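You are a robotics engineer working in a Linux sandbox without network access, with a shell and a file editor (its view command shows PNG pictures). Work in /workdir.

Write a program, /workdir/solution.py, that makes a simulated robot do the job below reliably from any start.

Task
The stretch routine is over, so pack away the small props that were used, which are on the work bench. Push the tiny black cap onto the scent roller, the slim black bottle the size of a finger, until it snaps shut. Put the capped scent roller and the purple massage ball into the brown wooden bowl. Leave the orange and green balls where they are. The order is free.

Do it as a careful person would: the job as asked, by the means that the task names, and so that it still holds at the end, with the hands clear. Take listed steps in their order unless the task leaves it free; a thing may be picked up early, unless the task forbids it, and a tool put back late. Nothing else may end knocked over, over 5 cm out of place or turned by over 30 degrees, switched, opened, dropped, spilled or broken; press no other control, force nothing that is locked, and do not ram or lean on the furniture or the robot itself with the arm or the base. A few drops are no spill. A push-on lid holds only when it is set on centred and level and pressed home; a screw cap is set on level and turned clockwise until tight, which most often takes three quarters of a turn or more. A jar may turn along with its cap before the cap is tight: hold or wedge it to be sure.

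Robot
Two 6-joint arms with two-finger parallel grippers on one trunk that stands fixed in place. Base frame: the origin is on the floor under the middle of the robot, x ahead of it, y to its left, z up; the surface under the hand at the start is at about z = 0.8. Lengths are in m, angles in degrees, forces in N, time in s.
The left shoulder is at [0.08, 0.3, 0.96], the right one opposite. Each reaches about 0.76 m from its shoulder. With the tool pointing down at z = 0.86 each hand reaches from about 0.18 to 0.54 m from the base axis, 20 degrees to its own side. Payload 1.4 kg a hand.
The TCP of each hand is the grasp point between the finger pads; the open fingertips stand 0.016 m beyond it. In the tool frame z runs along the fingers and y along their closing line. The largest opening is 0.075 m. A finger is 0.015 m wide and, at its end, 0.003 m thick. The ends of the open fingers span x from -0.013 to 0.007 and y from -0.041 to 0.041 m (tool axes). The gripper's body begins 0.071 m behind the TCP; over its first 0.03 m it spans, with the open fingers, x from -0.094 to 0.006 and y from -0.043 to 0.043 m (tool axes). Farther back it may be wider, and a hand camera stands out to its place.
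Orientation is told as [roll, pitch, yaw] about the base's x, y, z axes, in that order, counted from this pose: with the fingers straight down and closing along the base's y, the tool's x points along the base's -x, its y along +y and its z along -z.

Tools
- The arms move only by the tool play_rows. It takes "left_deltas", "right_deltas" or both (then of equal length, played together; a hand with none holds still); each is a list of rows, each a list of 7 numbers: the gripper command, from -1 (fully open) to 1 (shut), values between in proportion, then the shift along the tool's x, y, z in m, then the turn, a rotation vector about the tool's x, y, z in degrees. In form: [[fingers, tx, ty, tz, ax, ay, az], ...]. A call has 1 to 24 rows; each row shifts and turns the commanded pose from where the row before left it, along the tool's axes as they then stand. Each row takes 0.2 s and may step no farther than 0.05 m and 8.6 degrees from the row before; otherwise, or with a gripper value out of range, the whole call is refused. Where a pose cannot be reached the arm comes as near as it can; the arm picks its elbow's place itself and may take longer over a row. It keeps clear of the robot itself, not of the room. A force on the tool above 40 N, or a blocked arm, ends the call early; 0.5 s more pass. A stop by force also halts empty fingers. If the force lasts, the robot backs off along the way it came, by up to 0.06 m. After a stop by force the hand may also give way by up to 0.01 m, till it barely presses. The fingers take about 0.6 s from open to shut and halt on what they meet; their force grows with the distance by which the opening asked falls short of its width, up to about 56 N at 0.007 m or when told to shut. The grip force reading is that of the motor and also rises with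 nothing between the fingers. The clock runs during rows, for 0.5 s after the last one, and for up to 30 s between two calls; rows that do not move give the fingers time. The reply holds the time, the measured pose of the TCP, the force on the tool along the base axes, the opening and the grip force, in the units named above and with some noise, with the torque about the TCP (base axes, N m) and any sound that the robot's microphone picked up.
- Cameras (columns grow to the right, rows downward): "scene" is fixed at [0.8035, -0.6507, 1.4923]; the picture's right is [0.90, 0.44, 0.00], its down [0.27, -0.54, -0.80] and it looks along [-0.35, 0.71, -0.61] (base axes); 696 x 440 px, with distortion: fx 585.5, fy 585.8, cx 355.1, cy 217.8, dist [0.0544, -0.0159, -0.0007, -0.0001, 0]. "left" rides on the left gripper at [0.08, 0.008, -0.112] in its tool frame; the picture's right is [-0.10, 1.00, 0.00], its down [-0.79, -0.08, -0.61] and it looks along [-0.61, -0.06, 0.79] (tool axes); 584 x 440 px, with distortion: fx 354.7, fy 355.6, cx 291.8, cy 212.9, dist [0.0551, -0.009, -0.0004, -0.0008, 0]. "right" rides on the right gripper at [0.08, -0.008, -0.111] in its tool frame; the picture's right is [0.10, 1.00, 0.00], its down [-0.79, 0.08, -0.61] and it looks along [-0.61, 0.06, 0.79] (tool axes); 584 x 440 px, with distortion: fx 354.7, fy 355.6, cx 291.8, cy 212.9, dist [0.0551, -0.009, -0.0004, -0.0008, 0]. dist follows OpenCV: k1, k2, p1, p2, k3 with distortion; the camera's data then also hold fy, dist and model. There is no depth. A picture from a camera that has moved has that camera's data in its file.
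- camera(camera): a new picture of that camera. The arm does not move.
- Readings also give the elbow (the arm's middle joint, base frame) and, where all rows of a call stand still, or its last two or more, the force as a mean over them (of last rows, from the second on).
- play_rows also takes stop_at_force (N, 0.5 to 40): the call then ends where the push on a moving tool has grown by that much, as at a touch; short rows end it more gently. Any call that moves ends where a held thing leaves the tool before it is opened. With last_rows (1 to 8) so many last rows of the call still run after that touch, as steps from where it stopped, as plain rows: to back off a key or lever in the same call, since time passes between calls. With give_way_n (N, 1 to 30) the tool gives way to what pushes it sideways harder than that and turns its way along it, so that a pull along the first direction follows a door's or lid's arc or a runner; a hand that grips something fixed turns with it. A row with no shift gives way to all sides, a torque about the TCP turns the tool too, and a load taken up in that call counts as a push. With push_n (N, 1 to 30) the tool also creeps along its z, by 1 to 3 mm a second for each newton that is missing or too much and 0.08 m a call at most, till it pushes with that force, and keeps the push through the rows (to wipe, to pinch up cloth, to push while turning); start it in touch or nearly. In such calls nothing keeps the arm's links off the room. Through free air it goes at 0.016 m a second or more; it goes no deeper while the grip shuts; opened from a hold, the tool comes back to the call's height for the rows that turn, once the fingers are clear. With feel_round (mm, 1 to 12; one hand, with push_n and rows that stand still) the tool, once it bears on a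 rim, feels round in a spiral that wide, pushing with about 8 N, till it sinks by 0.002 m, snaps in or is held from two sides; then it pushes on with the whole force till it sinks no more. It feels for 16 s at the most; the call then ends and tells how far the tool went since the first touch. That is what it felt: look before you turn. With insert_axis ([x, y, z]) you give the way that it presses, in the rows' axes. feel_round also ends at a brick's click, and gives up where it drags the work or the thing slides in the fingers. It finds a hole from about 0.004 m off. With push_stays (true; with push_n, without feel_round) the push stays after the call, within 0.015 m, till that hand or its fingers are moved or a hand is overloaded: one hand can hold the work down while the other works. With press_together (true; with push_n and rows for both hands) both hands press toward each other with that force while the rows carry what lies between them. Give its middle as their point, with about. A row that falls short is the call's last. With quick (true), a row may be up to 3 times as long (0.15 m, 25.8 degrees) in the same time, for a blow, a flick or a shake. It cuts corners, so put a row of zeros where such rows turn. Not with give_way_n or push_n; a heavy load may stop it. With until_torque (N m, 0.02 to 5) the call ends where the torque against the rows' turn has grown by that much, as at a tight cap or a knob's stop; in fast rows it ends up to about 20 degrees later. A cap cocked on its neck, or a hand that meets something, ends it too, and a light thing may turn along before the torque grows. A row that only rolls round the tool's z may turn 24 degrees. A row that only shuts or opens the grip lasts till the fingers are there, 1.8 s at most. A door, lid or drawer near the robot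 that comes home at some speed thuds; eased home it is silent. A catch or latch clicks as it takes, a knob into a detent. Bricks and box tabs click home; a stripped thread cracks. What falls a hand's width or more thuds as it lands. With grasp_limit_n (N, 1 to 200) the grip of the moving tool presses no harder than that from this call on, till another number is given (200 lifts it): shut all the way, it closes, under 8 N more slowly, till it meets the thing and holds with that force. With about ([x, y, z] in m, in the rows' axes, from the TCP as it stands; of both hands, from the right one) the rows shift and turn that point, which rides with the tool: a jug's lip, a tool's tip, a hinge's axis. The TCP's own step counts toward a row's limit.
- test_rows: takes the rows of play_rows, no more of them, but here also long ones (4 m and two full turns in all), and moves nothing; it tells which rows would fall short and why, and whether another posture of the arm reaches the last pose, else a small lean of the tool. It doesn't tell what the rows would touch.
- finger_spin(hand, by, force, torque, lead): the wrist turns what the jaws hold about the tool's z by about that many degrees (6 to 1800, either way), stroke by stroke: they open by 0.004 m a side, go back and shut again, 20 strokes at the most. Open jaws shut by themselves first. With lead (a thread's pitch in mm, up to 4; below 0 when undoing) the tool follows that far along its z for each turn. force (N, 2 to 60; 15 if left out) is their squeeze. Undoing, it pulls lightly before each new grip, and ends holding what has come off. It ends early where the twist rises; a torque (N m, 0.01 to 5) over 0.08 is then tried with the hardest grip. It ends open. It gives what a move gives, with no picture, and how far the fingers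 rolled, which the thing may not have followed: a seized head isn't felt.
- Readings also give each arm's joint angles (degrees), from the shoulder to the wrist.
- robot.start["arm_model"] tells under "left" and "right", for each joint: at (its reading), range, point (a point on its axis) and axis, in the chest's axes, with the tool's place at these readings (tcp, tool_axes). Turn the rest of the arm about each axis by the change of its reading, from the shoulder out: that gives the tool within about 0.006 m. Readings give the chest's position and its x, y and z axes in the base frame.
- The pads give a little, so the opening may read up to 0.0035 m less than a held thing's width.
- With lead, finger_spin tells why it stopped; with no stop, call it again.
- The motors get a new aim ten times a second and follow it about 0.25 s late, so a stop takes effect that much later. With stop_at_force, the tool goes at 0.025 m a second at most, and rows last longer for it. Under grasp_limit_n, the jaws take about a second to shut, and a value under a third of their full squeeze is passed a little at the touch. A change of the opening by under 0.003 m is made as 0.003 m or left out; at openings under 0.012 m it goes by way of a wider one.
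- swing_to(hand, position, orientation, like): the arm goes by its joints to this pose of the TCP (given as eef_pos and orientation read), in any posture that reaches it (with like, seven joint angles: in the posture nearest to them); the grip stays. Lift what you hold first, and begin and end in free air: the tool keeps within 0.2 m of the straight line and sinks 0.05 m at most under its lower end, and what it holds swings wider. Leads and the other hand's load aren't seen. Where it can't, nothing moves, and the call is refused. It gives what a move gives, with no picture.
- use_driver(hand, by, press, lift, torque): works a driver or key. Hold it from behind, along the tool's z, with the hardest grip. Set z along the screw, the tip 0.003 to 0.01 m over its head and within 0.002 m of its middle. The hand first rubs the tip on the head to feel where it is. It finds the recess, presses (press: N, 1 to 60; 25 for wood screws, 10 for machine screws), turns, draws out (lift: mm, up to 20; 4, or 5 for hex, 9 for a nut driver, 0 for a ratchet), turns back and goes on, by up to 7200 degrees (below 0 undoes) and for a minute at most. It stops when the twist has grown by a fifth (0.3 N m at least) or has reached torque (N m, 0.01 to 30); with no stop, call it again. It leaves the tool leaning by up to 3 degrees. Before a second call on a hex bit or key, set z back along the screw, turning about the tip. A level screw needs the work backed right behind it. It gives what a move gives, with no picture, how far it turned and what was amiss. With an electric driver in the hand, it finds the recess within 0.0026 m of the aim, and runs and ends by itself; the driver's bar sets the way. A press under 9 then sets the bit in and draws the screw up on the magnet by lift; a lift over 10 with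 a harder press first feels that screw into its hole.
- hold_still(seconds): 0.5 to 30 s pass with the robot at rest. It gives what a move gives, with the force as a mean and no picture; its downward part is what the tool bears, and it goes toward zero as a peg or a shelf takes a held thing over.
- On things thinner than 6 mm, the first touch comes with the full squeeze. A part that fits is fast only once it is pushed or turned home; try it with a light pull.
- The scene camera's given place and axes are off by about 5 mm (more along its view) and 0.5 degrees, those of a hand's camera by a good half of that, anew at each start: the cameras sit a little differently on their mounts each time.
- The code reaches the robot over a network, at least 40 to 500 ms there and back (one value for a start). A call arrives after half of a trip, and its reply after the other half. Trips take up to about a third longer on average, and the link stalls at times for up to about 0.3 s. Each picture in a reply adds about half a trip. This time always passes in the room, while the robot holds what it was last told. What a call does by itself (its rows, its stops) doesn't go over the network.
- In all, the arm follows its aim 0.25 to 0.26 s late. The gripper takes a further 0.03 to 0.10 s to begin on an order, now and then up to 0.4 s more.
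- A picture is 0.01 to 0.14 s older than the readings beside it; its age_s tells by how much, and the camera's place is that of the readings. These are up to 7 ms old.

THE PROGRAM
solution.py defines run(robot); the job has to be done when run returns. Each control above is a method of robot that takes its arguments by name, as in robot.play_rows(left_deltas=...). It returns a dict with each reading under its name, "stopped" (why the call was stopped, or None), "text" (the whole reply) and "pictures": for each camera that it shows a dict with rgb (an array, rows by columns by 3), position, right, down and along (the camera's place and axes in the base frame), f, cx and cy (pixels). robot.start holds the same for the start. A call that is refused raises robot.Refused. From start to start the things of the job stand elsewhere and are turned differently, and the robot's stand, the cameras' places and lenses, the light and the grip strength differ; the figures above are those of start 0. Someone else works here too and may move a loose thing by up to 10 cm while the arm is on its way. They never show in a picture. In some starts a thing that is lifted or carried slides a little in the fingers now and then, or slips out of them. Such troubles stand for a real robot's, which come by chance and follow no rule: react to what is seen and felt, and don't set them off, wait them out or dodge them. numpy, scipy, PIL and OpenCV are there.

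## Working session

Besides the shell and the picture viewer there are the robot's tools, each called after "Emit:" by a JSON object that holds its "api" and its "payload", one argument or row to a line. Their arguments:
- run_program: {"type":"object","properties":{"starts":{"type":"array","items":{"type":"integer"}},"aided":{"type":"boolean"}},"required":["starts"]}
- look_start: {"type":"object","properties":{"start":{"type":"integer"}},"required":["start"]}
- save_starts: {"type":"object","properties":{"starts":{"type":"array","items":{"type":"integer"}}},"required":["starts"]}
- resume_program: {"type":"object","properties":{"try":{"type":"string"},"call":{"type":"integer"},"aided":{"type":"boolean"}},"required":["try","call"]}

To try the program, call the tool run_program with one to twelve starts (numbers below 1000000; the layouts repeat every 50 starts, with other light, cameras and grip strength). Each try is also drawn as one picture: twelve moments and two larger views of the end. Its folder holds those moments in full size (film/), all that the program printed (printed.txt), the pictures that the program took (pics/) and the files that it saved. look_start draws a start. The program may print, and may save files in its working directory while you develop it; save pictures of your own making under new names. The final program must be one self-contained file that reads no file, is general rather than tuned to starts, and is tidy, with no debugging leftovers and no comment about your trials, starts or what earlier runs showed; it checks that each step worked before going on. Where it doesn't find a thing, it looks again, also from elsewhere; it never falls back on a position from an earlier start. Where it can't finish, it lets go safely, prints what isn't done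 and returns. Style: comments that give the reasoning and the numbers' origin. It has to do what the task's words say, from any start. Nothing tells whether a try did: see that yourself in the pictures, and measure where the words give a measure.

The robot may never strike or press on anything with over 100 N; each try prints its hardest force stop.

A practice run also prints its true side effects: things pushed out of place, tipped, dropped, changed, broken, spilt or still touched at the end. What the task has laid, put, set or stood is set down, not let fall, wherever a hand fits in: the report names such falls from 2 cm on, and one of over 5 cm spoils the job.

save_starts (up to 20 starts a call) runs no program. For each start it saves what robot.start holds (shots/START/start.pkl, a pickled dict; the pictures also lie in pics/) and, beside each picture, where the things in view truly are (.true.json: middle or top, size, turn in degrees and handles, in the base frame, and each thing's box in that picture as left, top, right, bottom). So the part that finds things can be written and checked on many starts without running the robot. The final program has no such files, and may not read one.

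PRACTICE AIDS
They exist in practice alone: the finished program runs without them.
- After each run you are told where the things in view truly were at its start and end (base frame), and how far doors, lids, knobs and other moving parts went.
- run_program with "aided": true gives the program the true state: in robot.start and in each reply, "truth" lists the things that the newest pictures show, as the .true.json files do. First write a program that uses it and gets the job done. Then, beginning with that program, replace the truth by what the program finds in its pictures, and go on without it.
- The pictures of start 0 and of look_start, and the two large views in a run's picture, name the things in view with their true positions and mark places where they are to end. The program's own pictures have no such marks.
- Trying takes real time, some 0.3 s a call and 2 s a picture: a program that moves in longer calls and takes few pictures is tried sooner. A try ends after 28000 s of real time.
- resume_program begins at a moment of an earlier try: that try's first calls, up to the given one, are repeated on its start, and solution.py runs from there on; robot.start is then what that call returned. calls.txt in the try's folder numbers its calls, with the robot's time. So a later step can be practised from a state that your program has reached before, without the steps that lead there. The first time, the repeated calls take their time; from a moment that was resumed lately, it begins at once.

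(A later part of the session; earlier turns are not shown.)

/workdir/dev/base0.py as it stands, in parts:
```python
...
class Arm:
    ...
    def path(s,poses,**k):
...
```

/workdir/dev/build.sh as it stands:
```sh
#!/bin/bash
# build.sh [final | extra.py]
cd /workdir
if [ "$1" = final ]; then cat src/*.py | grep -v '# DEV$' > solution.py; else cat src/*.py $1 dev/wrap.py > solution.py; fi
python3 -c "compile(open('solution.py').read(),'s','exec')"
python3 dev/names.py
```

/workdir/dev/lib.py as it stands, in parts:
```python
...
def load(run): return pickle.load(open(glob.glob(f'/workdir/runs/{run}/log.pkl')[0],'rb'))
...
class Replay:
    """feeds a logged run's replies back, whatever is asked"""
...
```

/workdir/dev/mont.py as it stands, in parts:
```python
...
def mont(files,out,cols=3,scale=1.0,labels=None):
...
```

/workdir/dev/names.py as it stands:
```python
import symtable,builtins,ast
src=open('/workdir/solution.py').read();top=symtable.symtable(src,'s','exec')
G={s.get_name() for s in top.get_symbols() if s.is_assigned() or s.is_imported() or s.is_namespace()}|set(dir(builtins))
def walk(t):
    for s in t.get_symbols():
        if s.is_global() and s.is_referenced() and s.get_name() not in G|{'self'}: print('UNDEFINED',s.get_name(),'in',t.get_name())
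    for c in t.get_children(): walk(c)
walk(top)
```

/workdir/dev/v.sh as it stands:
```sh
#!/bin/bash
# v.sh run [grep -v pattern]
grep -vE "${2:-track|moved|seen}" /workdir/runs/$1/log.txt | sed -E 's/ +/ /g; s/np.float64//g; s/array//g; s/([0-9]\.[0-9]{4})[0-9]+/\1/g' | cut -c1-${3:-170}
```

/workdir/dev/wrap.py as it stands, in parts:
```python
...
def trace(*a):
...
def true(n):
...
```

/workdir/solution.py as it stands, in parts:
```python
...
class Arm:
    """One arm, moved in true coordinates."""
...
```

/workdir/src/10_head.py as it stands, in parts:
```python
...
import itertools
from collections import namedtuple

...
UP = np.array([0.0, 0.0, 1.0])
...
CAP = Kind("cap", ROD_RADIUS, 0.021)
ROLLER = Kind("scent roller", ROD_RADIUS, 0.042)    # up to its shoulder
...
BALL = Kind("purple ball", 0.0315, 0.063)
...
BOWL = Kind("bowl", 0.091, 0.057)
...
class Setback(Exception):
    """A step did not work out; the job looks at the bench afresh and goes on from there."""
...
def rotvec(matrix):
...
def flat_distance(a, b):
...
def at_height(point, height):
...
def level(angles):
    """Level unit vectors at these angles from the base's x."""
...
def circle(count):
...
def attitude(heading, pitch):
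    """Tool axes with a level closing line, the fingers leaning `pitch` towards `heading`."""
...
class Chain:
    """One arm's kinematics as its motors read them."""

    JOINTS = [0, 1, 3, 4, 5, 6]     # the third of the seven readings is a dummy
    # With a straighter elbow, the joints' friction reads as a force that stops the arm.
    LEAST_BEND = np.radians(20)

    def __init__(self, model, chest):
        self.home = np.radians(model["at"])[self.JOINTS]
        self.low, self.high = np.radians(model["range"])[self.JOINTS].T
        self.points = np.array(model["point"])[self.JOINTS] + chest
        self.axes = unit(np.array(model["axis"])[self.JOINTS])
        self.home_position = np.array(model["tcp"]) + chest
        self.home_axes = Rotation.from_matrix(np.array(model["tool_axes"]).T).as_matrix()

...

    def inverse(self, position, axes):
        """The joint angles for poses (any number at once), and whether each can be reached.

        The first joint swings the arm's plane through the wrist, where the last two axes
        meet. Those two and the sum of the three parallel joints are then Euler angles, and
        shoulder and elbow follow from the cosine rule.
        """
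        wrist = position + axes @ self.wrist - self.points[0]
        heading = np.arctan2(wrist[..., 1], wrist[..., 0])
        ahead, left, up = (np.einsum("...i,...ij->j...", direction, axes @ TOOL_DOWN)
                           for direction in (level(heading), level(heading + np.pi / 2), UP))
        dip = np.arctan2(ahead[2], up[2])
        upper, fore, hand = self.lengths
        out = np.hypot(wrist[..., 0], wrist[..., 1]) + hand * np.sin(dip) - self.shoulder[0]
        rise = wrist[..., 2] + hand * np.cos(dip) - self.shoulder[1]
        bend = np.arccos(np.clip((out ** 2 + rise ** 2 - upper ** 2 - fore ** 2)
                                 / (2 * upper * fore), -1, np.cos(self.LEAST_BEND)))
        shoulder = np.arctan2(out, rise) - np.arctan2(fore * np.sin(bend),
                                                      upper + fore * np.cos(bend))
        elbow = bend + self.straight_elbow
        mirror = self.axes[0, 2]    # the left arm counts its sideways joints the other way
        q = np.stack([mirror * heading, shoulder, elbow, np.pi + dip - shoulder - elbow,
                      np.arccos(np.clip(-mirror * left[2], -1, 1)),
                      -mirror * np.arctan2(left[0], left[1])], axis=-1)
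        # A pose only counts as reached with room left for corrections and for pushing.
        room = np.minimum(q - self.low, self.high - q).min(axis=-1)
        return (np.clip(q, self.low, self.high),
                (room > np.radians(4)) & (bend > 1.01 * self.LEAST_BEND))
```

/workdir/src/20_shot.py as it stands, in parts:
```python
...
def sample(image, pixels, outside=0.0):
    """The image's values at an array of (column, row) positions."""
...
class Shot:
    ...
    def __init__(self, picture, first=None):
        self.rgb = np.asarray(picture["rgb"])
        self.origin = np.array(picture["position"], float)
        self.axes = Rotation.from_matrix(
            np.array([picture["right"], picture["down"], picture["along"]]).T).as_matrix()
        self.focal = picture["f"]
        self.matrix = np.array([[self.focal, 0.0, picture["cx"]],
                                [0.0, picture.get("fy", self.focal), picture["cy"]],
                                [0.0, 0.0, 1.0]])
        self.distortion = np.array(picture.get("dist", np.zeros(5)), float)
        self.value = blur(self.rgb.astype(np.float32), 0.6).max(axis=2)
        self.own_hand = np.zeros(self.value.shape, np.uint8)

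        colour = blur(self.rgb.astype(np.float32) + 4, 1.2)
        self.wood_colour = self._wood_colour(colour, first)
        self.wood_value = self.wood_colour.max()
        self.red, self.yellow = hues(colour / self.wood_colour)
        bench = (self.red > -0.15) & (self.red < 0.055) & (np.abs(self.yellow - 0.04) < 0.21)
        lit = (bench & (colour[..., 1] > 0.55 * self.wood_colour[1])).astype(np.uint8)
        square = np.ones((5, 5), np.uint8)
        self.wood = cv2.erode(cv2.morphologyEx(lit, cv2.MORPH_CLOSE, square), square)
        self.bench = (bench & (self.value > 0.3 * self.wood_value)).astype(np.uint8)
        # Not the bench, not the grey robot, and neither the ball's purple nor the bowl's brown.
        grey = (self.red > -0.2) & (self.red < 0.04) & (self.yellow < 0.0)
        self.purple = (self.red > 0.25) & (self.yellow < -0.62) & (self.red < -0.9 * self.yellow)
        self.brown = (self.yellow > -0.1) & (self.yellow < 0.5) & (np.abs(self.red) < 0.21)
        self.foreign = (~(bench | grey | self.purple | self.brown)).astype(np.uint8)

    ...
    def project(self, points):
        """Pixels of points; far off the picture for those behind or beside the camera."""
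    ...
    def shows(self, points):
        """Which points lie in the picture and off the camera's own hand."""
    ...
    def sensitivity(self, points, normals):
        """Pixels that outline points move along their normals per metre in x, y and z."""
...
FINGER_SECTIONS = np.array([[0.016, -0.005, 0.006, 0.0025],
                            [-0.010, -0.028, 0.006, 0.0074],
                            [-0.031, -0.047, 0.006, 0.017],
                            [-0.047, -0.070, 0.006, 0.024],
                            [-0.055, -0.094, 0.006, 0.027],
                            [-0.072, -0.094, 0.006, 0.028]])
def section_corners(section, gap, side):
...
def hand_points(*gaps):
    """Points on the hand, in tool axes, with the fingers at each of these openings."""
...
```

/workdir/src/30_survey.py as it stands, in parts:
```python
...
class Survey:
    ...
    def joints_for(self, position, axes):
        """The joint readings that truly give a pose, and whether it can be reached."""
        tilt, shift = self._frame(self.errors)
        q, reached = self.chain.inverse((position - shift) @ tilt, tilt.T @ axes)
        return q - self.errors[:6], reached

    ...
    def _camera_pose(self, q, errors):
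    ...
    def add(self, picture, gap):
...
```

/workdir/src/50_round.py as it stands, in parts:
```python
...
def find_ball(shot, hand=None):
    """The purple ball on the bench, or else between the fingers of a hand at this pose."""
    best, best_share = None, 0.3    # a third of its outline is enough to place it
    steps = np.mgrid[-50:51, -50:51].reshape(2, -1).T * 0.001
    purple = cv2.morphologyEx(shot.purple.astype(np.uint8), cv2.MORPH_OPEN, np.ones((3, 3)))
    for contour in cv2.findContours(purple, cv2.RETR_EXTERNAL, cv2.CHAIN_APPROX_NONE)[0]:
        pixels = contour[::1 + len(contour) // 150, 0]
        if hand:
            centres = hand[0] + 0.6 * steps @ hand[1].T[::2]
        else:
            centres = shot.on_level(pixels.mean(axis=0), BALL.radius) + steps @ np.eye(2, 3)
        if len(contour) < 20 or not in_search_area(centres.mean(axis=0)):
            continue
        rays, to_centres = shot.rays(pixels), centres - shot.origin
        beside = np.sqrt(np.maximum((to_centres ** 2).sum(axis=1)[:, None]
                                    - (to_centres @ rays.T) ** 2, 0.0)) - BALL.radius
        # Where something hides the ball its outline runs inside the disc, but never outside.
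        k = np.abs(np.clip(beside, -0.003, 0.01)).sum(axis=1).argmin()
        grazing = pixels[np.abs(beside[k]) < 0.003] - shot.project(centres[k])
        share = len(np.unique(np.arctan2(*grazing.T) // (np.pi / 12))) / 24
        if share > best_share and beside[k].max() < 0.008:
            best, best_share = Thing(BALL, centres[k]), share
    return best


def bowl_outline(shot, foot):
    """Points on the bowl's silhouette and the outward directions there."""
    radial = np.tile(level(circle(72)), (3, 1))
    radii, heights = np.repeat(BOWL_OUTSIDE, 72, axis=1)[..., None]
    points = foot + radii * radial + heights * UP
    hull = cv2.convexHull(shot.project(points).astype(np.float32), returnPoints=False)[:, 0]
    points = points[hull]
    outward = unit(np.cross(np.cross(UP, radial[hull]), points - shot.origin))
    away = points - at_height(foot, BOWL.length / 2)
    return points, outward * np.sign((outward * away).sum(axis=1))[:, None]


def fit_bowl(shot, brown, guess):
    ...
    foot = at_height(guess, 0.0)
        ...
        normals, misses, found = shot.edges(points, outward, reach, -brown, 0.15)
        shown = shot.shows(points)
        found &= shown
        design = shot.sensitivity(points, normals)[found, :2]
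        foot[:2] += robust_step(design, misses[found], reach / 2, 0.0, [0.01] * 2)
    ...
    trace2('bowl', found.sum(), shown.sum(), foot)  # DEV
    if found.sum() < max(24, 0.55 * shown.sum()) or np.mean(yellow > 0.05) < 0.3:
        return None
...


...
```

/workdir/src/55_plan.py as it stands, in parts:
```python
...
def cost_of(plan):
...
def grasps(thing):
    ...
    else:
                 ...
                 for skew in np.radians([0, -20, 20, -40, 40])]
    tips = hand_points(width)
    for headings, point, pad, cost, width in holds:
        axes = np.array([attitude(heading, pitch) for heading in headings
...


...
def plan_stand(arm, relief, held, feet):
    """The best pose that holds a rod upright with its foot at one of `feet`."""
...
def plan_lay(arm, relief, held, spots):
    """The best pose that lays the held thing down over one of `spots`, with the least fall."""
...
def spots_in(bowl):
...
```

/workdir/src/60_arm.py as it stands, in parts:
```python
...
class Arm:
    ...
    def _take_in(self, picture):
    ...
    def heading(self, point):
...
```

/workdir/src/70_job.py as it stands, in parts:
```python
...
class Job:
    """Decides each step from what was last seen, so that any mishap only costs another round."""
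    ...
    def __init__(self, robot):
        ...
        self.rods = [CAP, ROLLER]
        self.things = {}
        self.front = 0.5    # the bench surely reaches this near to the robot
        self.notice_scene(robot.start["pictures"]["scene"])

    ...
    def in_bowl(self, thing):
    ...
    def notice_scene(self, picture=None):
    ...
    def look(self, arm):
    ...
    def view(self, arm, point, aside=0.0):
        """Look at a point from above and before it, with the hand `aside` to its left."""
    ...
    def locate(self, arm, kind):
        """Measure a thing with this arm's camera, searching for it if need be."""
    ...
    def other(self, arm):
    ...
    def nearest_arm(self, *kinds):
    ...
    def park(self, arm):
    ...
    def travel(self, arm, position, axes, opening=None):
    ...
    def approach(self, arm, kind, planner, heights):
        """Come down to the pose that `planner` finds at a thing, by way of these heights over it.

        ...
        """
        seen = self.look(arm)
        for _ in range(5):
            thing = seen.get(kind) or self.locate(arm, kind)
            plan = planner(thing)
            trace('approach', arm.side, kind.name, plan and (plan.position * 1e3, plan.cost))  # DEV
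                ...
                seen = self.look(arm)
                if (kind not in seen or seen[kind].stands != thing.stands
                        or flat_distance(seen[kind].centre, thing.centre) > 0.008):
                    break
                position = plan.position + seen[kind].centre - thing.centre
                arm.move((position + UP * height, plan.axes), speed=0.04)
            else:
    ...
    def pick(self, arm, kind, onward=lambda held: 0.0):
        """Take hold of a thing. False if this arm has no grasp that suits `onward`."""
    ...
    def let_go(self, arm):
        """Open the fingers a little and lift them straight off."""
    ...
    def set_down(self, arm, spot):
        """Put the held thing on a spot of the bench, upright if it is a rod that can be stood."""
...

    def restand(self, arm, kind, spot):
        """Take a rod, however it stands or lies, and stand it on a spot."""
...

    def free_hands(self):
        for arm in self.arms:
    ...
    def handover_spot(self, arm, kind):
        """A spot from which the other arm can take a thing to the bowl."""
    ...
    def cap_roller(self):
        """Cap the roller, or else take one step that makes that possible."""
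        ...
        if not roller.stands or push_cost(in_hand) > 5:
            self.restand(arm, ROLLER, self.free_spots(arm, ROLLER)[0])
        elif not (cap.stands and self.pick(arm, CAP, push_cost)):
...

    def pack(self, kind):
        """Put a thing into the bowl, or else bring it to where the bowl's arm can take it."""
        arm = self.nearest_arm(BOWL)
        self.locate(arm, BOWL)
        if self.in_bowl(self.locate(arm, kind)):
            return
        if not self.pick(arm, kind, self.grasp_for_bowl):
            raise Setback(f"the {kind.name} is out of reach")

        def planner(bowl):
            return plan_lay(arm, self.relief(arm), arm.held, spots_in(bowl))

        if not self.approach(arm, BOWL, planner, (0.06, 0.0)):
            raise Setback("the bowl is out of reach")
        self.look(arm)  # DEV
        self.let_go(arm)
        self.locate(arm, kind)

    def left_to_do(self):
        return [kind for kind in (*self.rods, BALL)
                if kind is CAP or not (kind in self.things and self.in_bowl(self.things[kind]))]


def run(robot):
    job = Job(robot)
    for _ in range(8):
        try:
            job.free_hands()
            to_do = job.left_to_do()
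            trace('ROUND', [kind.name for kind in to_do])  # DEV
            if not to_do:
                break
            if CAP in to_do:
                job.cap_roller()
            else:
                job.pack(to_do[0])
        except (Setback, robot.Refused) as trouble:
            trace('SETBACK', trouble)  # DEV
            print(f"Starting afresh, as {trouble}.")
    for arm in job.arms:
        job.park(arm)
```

View /tmp/m.png

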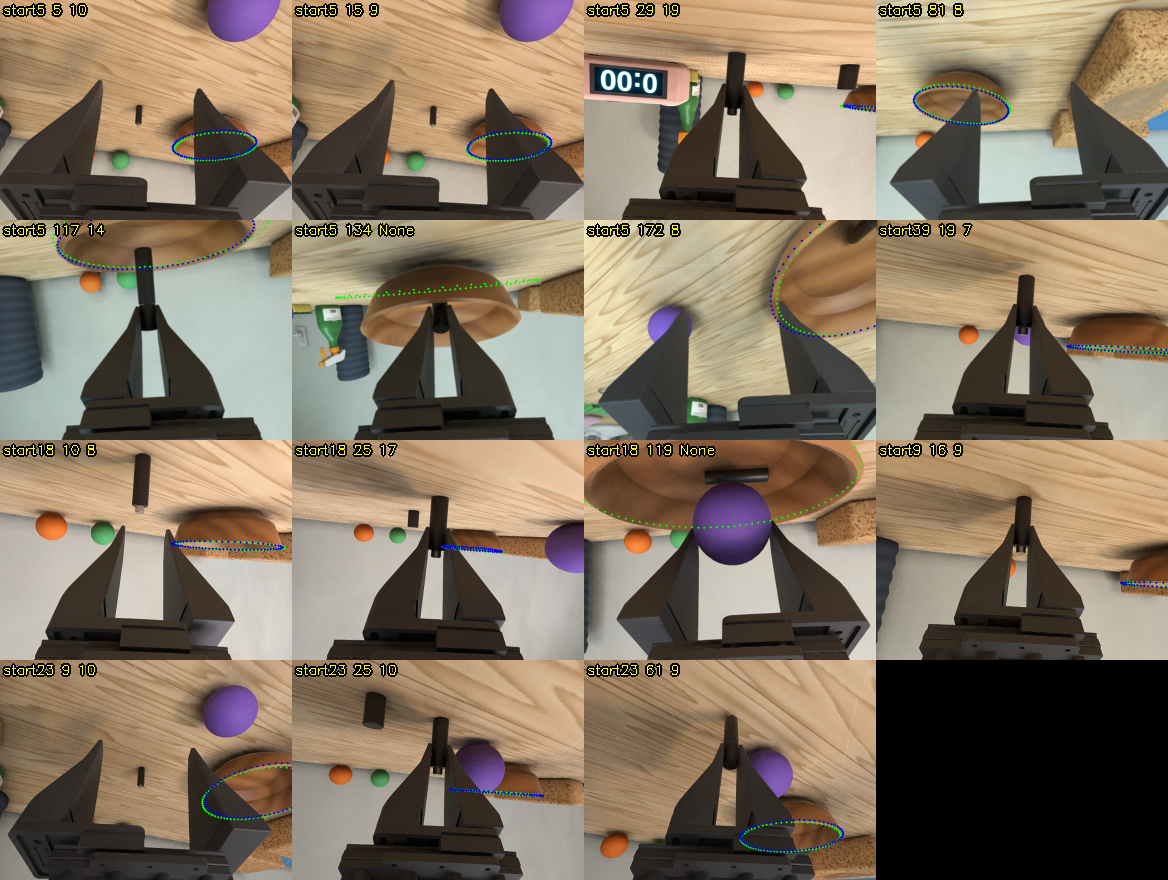

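```bash
cd /workdir && cat > dev/t21.py <<'E'
import sys;sys.path.insert(0,'dev')
from lib import *
run,side,upto=sys.argv[1],sys.argv[2],int(sys.argv[3])
r=Replay(run);a=Arm(r,side);ks=[0]
for k,c in enumerate(r.L[:upto]):
    if side+'_deltas' in c['k']: a.reply=c['r']
    if c['k'].get('camera')==side: a._take_in(c['r']['pictures'][side]);ks.append(k)
S=a.survey;print(run,np.degrees(S.errors[:8]),S.errors[8:]*1e3)
for n,(k,s,q) in enumerate(zip(ks,S.shots,S.joints)):
    o,R=S._camera_pose(q,S.errors)
    print(k,np.degrees(q).round().astype(int),((s.origin-o)*1e3).round(1),np.degrees(rotvec(s.axes@R.T)).round(1),[(ks[p[0]],len(m[0])) for p,m in S.links.items() if p[1]==n])
E
python3 dev/t21.py 013_start5 left 112 | sed -E 's/ +/ /g' > /tmp/a.txt & python3 dev/t21.py 013_start18 left 120 | sed -E 's/ +/ /g'; wait; cat /tmp/a.txt
```

```text
013_start18 [ 0. 0.98 0.3 -1.17 3.12 0.16 0.02 -1.21] [ 0. -0. 0.39]
0 [ 0 27 93 60 90 0] [ 0.2 -0.2 0.9] [-0.1 -0.1 -0.2] []
72 [ 8 48 46 71 90 0] [-0.2 0.9 0.2] [ 0. -0. 0.1] [(0, 22)]
74 [43 44 52 81 86 -1] [ 0.9 -0.1 0.3] [ 0.1 -0.2 0.2] [(72, 16)]
77 [ 43 28 108 -16 85 0] [ 0.1 0.8 -0.5] [ 0. 0.1 -0.1] [(74, 32)]
79 [ 43 32 110 -22 85 0] [-0.8 -0.3 -0.3] [ 0.1 0.1 -0. ] [(74, 25), (77, 13)]
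83 [ 43 33 111 -24 85 0] [-1.1 -0.5 -0.4] [0.1 0.1 0. ] [(74, 24), (79, 40)]
84 [ 43 33 111 -24 85 0] [-1.1 -0.6 -0.5] [0.1 0.1 0. ] [(79, 40), (83, 46)]
88 [-2 49 44 72 87 -2] [ 0. -0.9 -0. ] [ 0. 0. -0.2] [(0, 16), (72, 116)]
90 [ 8 65 37 29 89 -58] [-0.1 1. -0.7] [ 0.1 0.2 -0. ] [(72, 16)]
92 [ 8 68 44 18 89 -58] [-0. -0. -0.] [ 0. -0. -0.] []
97 [ 3 48 46 71 86 -1] [-0.4 -0.9 -0.2] [ 0.1 0. -0.2] [(72, 91), (88, 128)]
99 [ 4 48 44 73 86 -1] [-0.3 1.1 0.3] [0. 0. 0.1] [(72, 110), (97, 104)]
101 [26 26 82 74 86 -2] [0.3 0.2 0.8] [-0.2 -0.3 0.1] [(0, 33), (74, 34), (99, 31)]
103 [26 50 51 81 86 -4] [0.8 0.6 0.4] [-0.1 -0.1 0.2] [(74, 67), (101, 55)]
105 [26 51 64 67 86 -4] [0.7 0.1 0.6] [-0.1 -0.2 0.1] [(101, 12), (103, 30)]
109 [26 51 65 65 86 -4] [0.7 0.5 0.1] [-0.1 -0.2 0.1] [(103, 28), (105, 23)]
110 [26 51 65 65 86 -4] [0.8 0.5 0.2] [-0.1 -0.2 0.1] [(103, 28), (109, 30)]
113 [-3 50 44 74 87 -1] [-0.2 -1.3 -0.7] [ 0.1 0.2 -0.2] [(97, 81), (88, 153)]
115 [ 5 63 49 12 86 0] [-0. 0. -0.] [ 0. -0. -0.] []
117 [-3 50 43 73 87 -1] [-0.1 -0.9 -0.3] [ 0.1 0.1 -0.2] [(113, 154), (88, 146)]
119 [ 4 65 37 31 86 0] [-0. 0. -0.] [ 0. -0. -0.] []
013_start5 [-0. 0.36 -2.75 -5.09 -0.72 3.65 -0.12 -0.64] [ 0. 0. -1.02]
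0 [ 0 27 92 61 89 0] [-0. 0. -0.] [0. 0. 0.] []
78 [14 48 45 70 89 0] [3.2 0.1 1.3] [ 0. -0. 0.1] []
81 [ 4 48 46 68 90 0] [ 3.3 -1.2 1.7] [ 0. -0. -0.2] [(78, 140)]
84 [46 55 35 86 89 -6] [-0.5 1.1 0.4] [-0. -0.1 0.1] [(78, 40)]
87 [48 63 48 18 93 -3] [ 0.2 -0.5 -0.1] [0. 0.3 0.2] [(84, 47)]
89 [47 59 55 15 92 -2] [ 0.5 -1.5 0.3] [0.2 0.2 0.2] [(84, 44), (87, 64)]
91 [48 60 60 8 92 -2] [ 0.1 -0. 0.3] [-0. 0.1 -0. ] [(84, 37), (89, 14)]
95 [48 60 62 6 93 -2] [ 0.7 0.6 -0.1] [-0.1 0.1 -0.1] [(84, 33), (91, 32)]
96 [48 60 62 6 93 -2] [ 0.6 0.7 -0. ] [-0.1 0.1 -0.1] [(84, 32), (95, 49)]
101 [ 8 55 37 79 91 -4] [-3.3 0. -1.7] [ 0. -0.1 -0.3] [(78, 153), (81, 111)]
104 [13 66 36 26 90 16] [-0. 0. -0.] [-0. 0. 0.] []
107 [ 7 56 35 79 91 -4] [-4.7 0.8 -2.5] [ 0.1 -0.1 -0.1] [(78, 151), (101, 109)]
110 [15 65 37 26 91 -3] [-0. 0. -0.] [-0. 0. 0.] []
```

```bash
cd /workdir && python3 - <<'E'
p='src/10_head.py';s=open(p).read()
s=s.replace("def inverse(self, position, axes):","def inverse(self, position, axes, least_bend=0.0):")
s=s.replace("np.cos(self.LEAST_BEND)","np.cos(least_bend)").replace("1.01 * self.LEAST_BEND","1.01 * least_bend")
s=s.replace('''    # With a straighter elbow, the joints' friction reads as a force that stops the arm.
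    LEAST_BEND = np.radians(20)
''','')
open(p,'w').write(s)
p='src/30_survey.py';s=open(p).read()
s=s.replace('''        q, reached = self.chain.inverse((position - shift) @ tilt, tilt.T @ axes)
''','''        # With a straighter elbow, the joints' friction reads as a force that stops the arm.
        q, reached = self.chain.inverse((position - shift) @ tilt, tilt.T @ axes, np.radians(20))
''')
open(p,'w').write(s)
p='src/50_round.py';s=open(p).read()
s=s.replace("level(circle(72)), (3, 1)","level(circle(144)), (3, 1)").replace("BOWL_OUTSIDE, 72,","BOWL_OUTSIDE, 144,").replace("max(24, 0.55","max(36, 0.55")
s=s.replace('''        shown = shot.shows(points)
        found &= shown
        design = shot.sensitivity(points, normals)[found, :2]''','''        shown = shot.shows(points) & (sample(shot.purple, shot.project(points)) == 0)
        found &= shown
        design = shot.sensitivity(points, normals)[found, :2]''').replace("shot.purple.astype(np.uint8)","shot.purple")
open(p,'w').write(s)
p='src/20_shot.py';s=open(p).read()
s=s.replace("self.purple = (self.red > 0.25)","purple = (self.red > 0.25)").replace("self.foreign = (~(bench | grey | self.purple | self.brown)).astype(np.uint8)","self.purple = purple.astype(np.uint8)\n        self.foreign = (~(bench | grey | purple | self.brown)).astype(np.uint8)")
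open(p,'w').write(s)

p='src/70_job.py';s=open(p).read()
s=s.replace('''        for _ in range(5):
            thing = seen.get(kind) or self.locate(arm, kind)
''','''        for attempt in range(5):
            thing = seen.get(kind) or self.locate(arm, kind)
''')
s=s.replace('''                if (kind not in seen or seen[kind].stands != thing.stands
                        or flat_distance(seen[kind].centre, thing.centre) > 0.008):
                    break
                position = plan.position + seen[kind].centre - thing.centre
''','''                # From over the bowl the load may hide it, so two looks from aside must do.
                now = seen.get(kind, thing if kind is BOWL and attempt else None)
                if (not now or flat_distance(now.centre, thing.centre) > 0.008
                        or now.axis @ thing.axis < 0.95):
                    break
                position = plan.position + now.centre - thing.centre
''')
a=s.index('    def restand(');b=s.index('    def free_hands(')
s=s[:a]+'''    def restand(self, kind, spot):
        """Stand a thing on a spot. A rod that no hand can raise from where it lies is laid there."""
        trace('restand', kind.name, spot)  # DEV
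        arm = self.nearest_arm(kind)
        relief = self.relief(arm, kind)
        raised = kind is not BALL and self.pick(
            arm, kind, lambda held: cost_of(plan_stand(arm, relief, held, [spot])))
        if not (raised or self.pick(arm, kind)):
            raise Setback(f"the {kind.name} is out of reach")
        self.set_down(arm, spot)

'''+s[b:]
s=s.replace("self.restand(arm, ","self.restand(")
a=s.index('    def pack(self')
s=s[:a]+'''    def pack(self, kind):
        """Put a thing into the bowl, or else bring it to where the bowl's arm can take it."""
        arm = self.nearest_arm(BOWL)
        self.locate(arm, BOWL)

        def planner(bowl):
            return plan_lay(arm, self.relief(arm), arm.held, spots_in(bowl))

        if not self.in_bowl(self.locate(arm, kind)):
            if not self.pick(arm, kind, self.grasp_for_bowl):
                self.restand(kind, self.handover_spot(self.other(arm), kind))
                return
            if not self.approach(arm, BOWL, planner, (0.07, 0.0)):
                raise Setback("the bowl is out of reach")
            self.look(arm)
            self.let_go(arm)
            # Were the thing outside the bowl, this would show it; inside, the wall may hide it.
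            self.locate(arm, BOWL)
        if self.in_bowl(self.things[kind]):
            self.packed.add(kind)

    def left_to_do(self):
        return [kind for kind in (self.rods[0], BALL) if kind not in self.packed]

    def work_on(self, kind):
        self.free_hands()
        if kind is CAP:
            self.cap_roller()
        else:
            self.pack(kind)

    def withdraw(self):
        self.free_hands()
        for arm in self.arms:
            self.park(arm)


def run(robot):
    job = Job(robot)

    def attempt(step, *arguments):
        try:
            step(*arguments)
            return True
        except (Setback, robot.Refused) as trouble:
            trace('SETBACK', trouble)  # DEV
            print(f"Setback: {trouble}.")
            return False

    setbacks = Counter()
    for _ in range(30):
        to_do = [kind for kind in job.left_to_do() if setbacks[kind] < 6]
        trace('ROUND', [kind.name for kind in to_do])  # DEV
        if not to_do:
            break
        # The ball goes in last, where it is out of the hand's way, unless the rest is stuck.
        kind = min(to_do, key=lambda kind: setbacks[kind] // 3)
        setbacks[kind] += not attempt(job.work_on, kind)
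    if not any(attempt(job.withdraw) for _ in range(3)):
        for arm in job.arms:
            attempt(job.let_go, arm)
    for kind in job.left_to_do():
        print("Not done: the scent roller is neither capped nor in the bowl." if kind is CAP
              else f"Not done: the {kind.name} is not in the bowl.")
'''
s=s.replace('''        self.things = {}
''','''        self.things = {}
        self.packed = set()
''')
open(p,'w').write(s)
E
sed -i 's/from collections import namedtuple/from collections import Counter, namedtuple/' src/10_head.py
cat > dev/x_lay.py <<'E'


def run(robot):
    job = Job(robot)
    arm = job.arms[1]
    for kind, spot, hd in ((ROLLER, [0.50, -0.28], 0.0), (CAP, [0.44, -0.19], 0.0)):
        job.locate(arm, kind)
        job.pick(arm, kind, lambda held: 30 * held.axis[2] ** 2)
        relief = job.relief(arm)
        plan = plan_lay(arm, relief, arm.held, [at_height(spot, 0)])
        job.travel(arm, plan.position + 0.004 * UP, plan.axes)
        job.look(arm)
        job.let_go(arm)
    job.view(arm, job.things[CAP].centre)
    c = np.array(true('roller cap')['centre'])
    for h in (0.07, 0.035):
      for hd in (-100, -50, 0, 50, 100):
        job.travel(arm, c + UP * h, attitude(np.radians(hd) + arm.heading(c), 0.0), 0.034)
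        job.look(arm)
        trace('T', true('roller cap'), true('scent roller'))
    job.notice_scene()
E
dev/build.sh dev/x_lay.py
```

```text
(no output)
```

Emit:
{"api": "run_program", "payload": {
  "starts": [0],
  "aided": true
}}

```text
start 0: the program ran to its end; ended at 59 s after 31 calls; force stops 0; side effects: none; picture: runs/014_start0/film.png
truly, at the start (base frame, m): scent roller middle [0.55, -0.236, 0.824], turned 177.0 degrees; massage ball middle [0.339, 0.073, 0.831], turned -151.0 degrees; ball bowl middle [0.621, 0.145, 0.828], turned 44.0 degrees; add key middle [0.581, -0.305, 0.859], slid to -0.0 (shut 0.0, open 0.002); hold timer middle [0.575, -0.345, 0.829], turned -90.0 degrees; roller cap middle [0.45, -0.12, 0.81], turned 0.0 degrees; sponge middle [0.675, -0.325, 0.816]; yoga block middle [0.665, 0.485, 0.838], turned -9.0 degrees; mat spray trigger middle [0.76, -0.319, 0.98], turned to -0.0 degrees (shut 0.0, open 20.0); stretch strap middle [0.731, -0.499, 0.819], its own corners [[0.568, -0.465, 0.802], [0.761, -0.52, 0.801], [0.761, -0.52, 0.841], [0.568, -0.425, 0.802]], 21% lying open; mat spray middle [0.79, -0.315, 0.912], turned 8.0 degrees
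truly, at the end (base frame, m): scent roller middle [0.503, -0.276, 0.807], turned 160.0 degrees; massage ball middle [0.339, 0.073, 0.831], turned -151.0 degrees; ball bowl middle [0.621, 0.145, 0.828], turned 44.0 degrees; roller cap middle [0.441, -0.127, 0.807], turned -38.0 degrees; add key middle [0.581, -0.305, 0.859], slid to -0.0 (shut 0.0, open 0.002); hold timer middle [0.575, -0.345, 0.829], turned -90.0 degrees; yoga block middle [0.665, 0.485, 0.838], turned -9.0 degrees; mat spray trigger middle [0.76, -0.319, 0.98], turned to -0.0 degrees (shut 0.0, open 20.0); mat spray middle [0.79, -0.315, 0.912], turned 8.0 degrees; massage ball middle [0.889, -0.09, 0.831], turned 0.0 degrees
truly, parts that move: add key slides from 0 (shut) to 2 (open) mm: -0 at the start, -0 to -0 on the way, -0 at the end; mat spray trigger turns from 0 (shut) to 20 (open) degrees: -0 at the start, -0 to -0 on the way, -0 at the end; clear key slides from 0 (shut) to 2 (open) mm: -0 at the start, -0 to -0 on the way, -0 at the end; start key slides from 0 (shut) to 2 (open) mm: -0 at the start, -0 to -0 on the way, -0 at the end
CRASH
```

```bash
cd /workdir && dev/v.sh 014_start0 "track|moved" 140 | grep -v "^ " | tail -16; python3 -c "
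import sys;sys.path.insert(0,'dev')
from lib import *
L=load('014_start0')
P=[(k,c['r']['pictures']['right']['rgb'][...,::-1]) for k,c in enumerate(L) if c['k'].get('camera')=='right'][-6:]
mont([p for k,p in P],'/tmp/m.png',3,.7,[k for k,p in P])"
```

```text
[13 23s] closed 0.0129
[14 23s] held [ 9.82 -0.05 16.18] [-0.87 0. -0.5 ]
[14 23s] HELD true-est [-2.5 1.3 3. ] tilt 0 0 z [0.8, 0.848] gap 0.0129 tied True
[14 23s] lay fall 0.0067 1.9844
[19 36s] HELD true-est [-0.4 3.1 2.2] tilt 69 69 z [0.806, 0.838] gap 0.0129 tied True
[19 36s] seen
[19 36s] HELD true-est [-0.4 3.1 2.2] tilt 69 69 z [0.806, 0.838] gap 0.0129 tied True
[21 41s] locate right cap
[23 44s] seen purple[339. 77.] e[-0. 4.]; cap[ 451. -120.] e[ 1. -0.]; scent LYING[ 493. -276.] e[-10. -0.];
[23 44s] approach right cap (([ 443.55, -124.4 , 833.33]), (11.7082))
[26 51s] seen cap[ 451. -121.] e[ 1. -1.]; bowl[618. 141.] e[-3. -4.];
[28 54s] seen cap[ 451. -121.] e[ 1. -1.]; bowl[630. 155.] e[ 9. 10.];
[31 59s] closed 0.0
[31 59s] Traceback (most recent call last):
<run_path>.Setback: the fingers missed the cap
```

View /tmp/m.png

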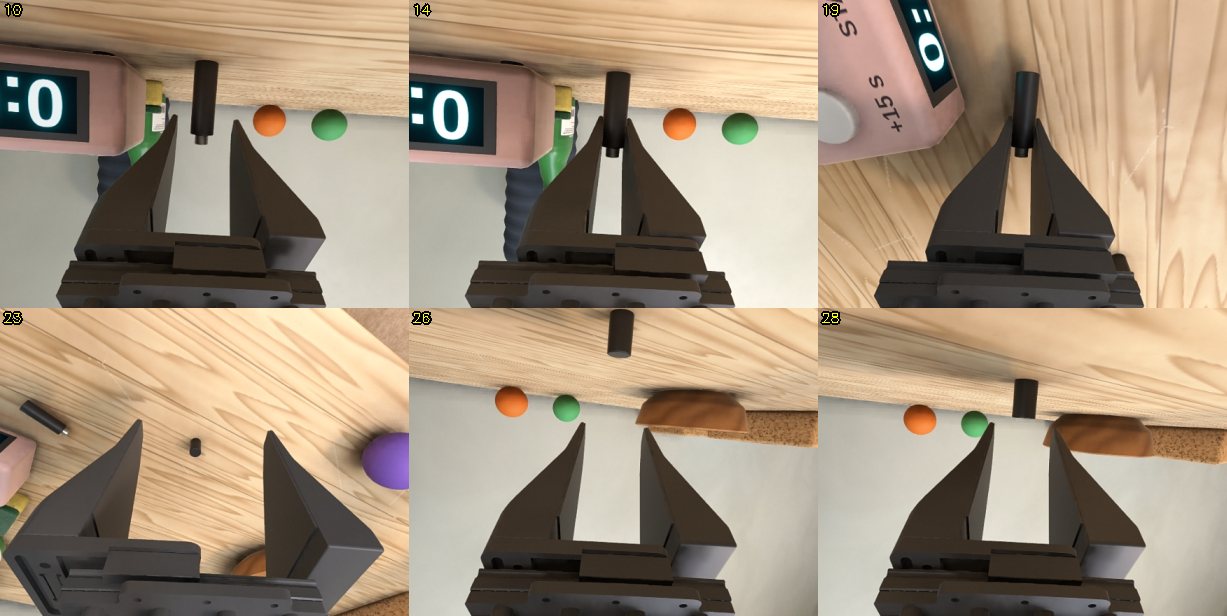

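```bash
cd /workdir && python3 - <<'E'
p='src/55_plan.py';s=open(p).read()
s=s.replace("    tips = hand_points(width)\n","    tips = section_corners(FINGER_SECTIONS[0], width, 1)\n")
open(p,'w').write(s)
E
dev/build.sh dev/x_lay.py
```

```text
(no output)
```

Emit:
{"api": "run_program", "payload": {
  "starts": [0,6],
  "aided": true
}}

```text
start 0: the program ran to its end; ended at 137 s after 72 calls; force stops 0; side effects: none; picture: runs/015_start0/film.png
truly, at the start (base frame, m): scent roller middle [0.55, -0.236, 0.824], turned 177.0 degrees; massage ball middle [0.339, 0.073, 0.831], turned -151.0 degrees; ball bowl middle [0.621, 0.145, 0.828], turned 44.0 degrees; add key middle [0.581, -0.305, 0.859], slid to -0.0 (shut 0.0, open 0.002); hold timer middle [0.575, -0.345, 0.829], turned -90.0 degrees; roller cap middle [0.45, -0.12, 0.81], turned 0.0 degrees; sponge middle [0.675, -0.325, 0.816]; yoga block middle [0.665, 0.485, 0.838], turned -9.0 degrees; mat spray trigger middle [0.76, -0.319, 0.98], turned to -0.0 degrees (shut 0.0, open 20.0); stretch strap middle [0.731, -0.499, 0.819], its own corners [[0.568, -0.465, 0.802], [0.761, -0.52, 0.801], [0.761, -0.52, 0.841], [0.568, -0.425, 0.802]], 21% lying open; mat spray middle [0.79, -0.315, 0.912], turned 8.0 degrees
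truly, at the end (base frame, m): scent roller middle [0.503, -0.276, 0.807], turned 163.0 degrees; massage ball middle [0.339, 0.073, 0.831], turned -151.0 degrees; ball bowl middle [0.621, 0.145, 0.828], turned 44.0 degrees; roller cap middle [0.445, -0.183, 0.807], turned -70.0 degrees; add key middle [0.581, -0.305, 0.859], slid to -0.0 (shut 0.0, open 0.002); hold timer middle [0.575, -0.345, 0.829], turned -90.0 degrees; mat spray trigger middle [0.76, -0.319, 0.98], turned to -0.0 degrees (shut 0.0, open 20.0); mat spray middle [0.79, -0.315, 0.912], turned 8.0 degrees; yoga block middle [0.665, 0.485, 0.838], turned -9.0 degrees
truly, parts that move: add key slides from 0 (shut) to 2 (open) mm: -0 at the start, -0 to -0 on the way, -0 at the end; mat spray trigger turns from 0 (shut) to 20 (open) degrees: -0 at the start, -0 to -0 on the way, -0 at the end; clear key slides from 0 (shut) to 2 (open) mm: -0 at the start, -0 to -0 on the way, -0 at the end; start key slides from 0 (shut) to 2 (open) mm: -0 at the start, -0 to -0 on the way, -0 at the end; middle bench drawer slides from 0 (shut) to 360 (open) mm: 0 at the start, 0 to 0 on the way, 0 at the end

start 6: the program ran to its end; ended at 147 s after 71 calls; force stops 0; side effects: none; picture: runs/015_start6/film.png
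truly, at the start (base frame, m): scent roller middle [0.503, -0.238, 0.824], turned 70.0 degrees; massage ball middle [0.382, -0.058, 0.831], turned -154.0 degrees; ball bowl middle [0.616, 0.183, 0.828], turned -1.0 degrees; add key middle [0.531, -0.355, 0.859], slid to -0.0 (shut 0.0, open 0.002); roller cap middle [0.4, -0.17, 0.81], turned 0.0 degrees; start key middle [0.531, -0.395, 0.859], slid to -0.0 (shut 0.0, open 0.002); hold timer middle [0.525, -0.395, 0.829], turned -90.0 degrees; clear key middle [0.531, -0.435, 0.859], slid to -0.0 (shut 0.0, open 0.002); strap ring middle [0.497, -0.495, 0.802], turned 0.0 degrees; sponge middle [0.625, -0.375, 0.816]; yoga block middle [0.615, 0.435, 0.838], turned -9.0 degrees; mat spray trigger middle [0.71, -0.369, 0.98], turned to -0.0 degrees (shut 0.0, open 20.0); mat spray middle [0.74, -0.365, 0.912], turned 8.0 degrees; stretch strap middle [0.681, -0.549, 0.819], its own corners [[0.518, -0.515, 0.802], [0.711, -0.57, 0.801], [0.711, -0.57, 0.841], [0.518, -0.475, 0.802]], 21% lying open
truly, at the end (base frame, m): scent roller middle [0.503, -0.275, 0.807], turned 163.0 degrees; massage ball middle [0.382, -0.058, 0.831], turned -154.0 degrees; ball bowl middle [0.616, 0.183, 0.828], turned -1.0 degrees; roller cap middle [0.446, -0.189, 0.807], turned -75.0 degrees; add key middle [0.531, -0.355, 0.859], slid to -0.0 (shut 0.0, open 0.002); hold timer middle [0.525, -0.395, 0.829], turned -90.0 degrees; start key middle [0.531, -0.395, 0.859], slid to -0.0 (shut 0.0, open 0.002); sponge middle [0.625, -0.375, 0.816]; clear key middle [0.531, -0.435, 0.859], slid to -0.0 (shut 0.0, open 0.002); yoga block middle [0.615, 0.435, 0.838], turned -9.0 degrees; mat spray trigger middle [0.71, -0.369, 0.98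], turned to -0.0 degrees (shut 0.0, open 20.0); mat spray middle [0.74, -0.365, 0.912], turned 8.0 degrees; stretch strap middle [0.681, -0.549, 0.819], its own corners [[0.518, -0.515, 0.802], [0.711, -0.57, 0.801], [0.711, -0.57, 0.841], [0.518, -0.475, 0.802]], 21% lying open; massage ball middle [0.88, -0.115, 0.831], turned 0.0 degrees
truly, parts that move: add key slides from 0 (shut) to 2 (open) mm: -0 at the start, -0 to -0 on the way, -0 at the end; start key slides from 0 (shut) to 2 (open) mm: -0 at the start, -0 to -0 on the way, -0 at the end; clear key slides from 0 (shut) to 2 (open) mm: -0 at the start, -0 to -0 on the way, -0 at the end; mat spray trigger turns from 0 (shut) to 20 (open) degrees: -0 at the start, -0 to -0 on the way, -0 at the end
```

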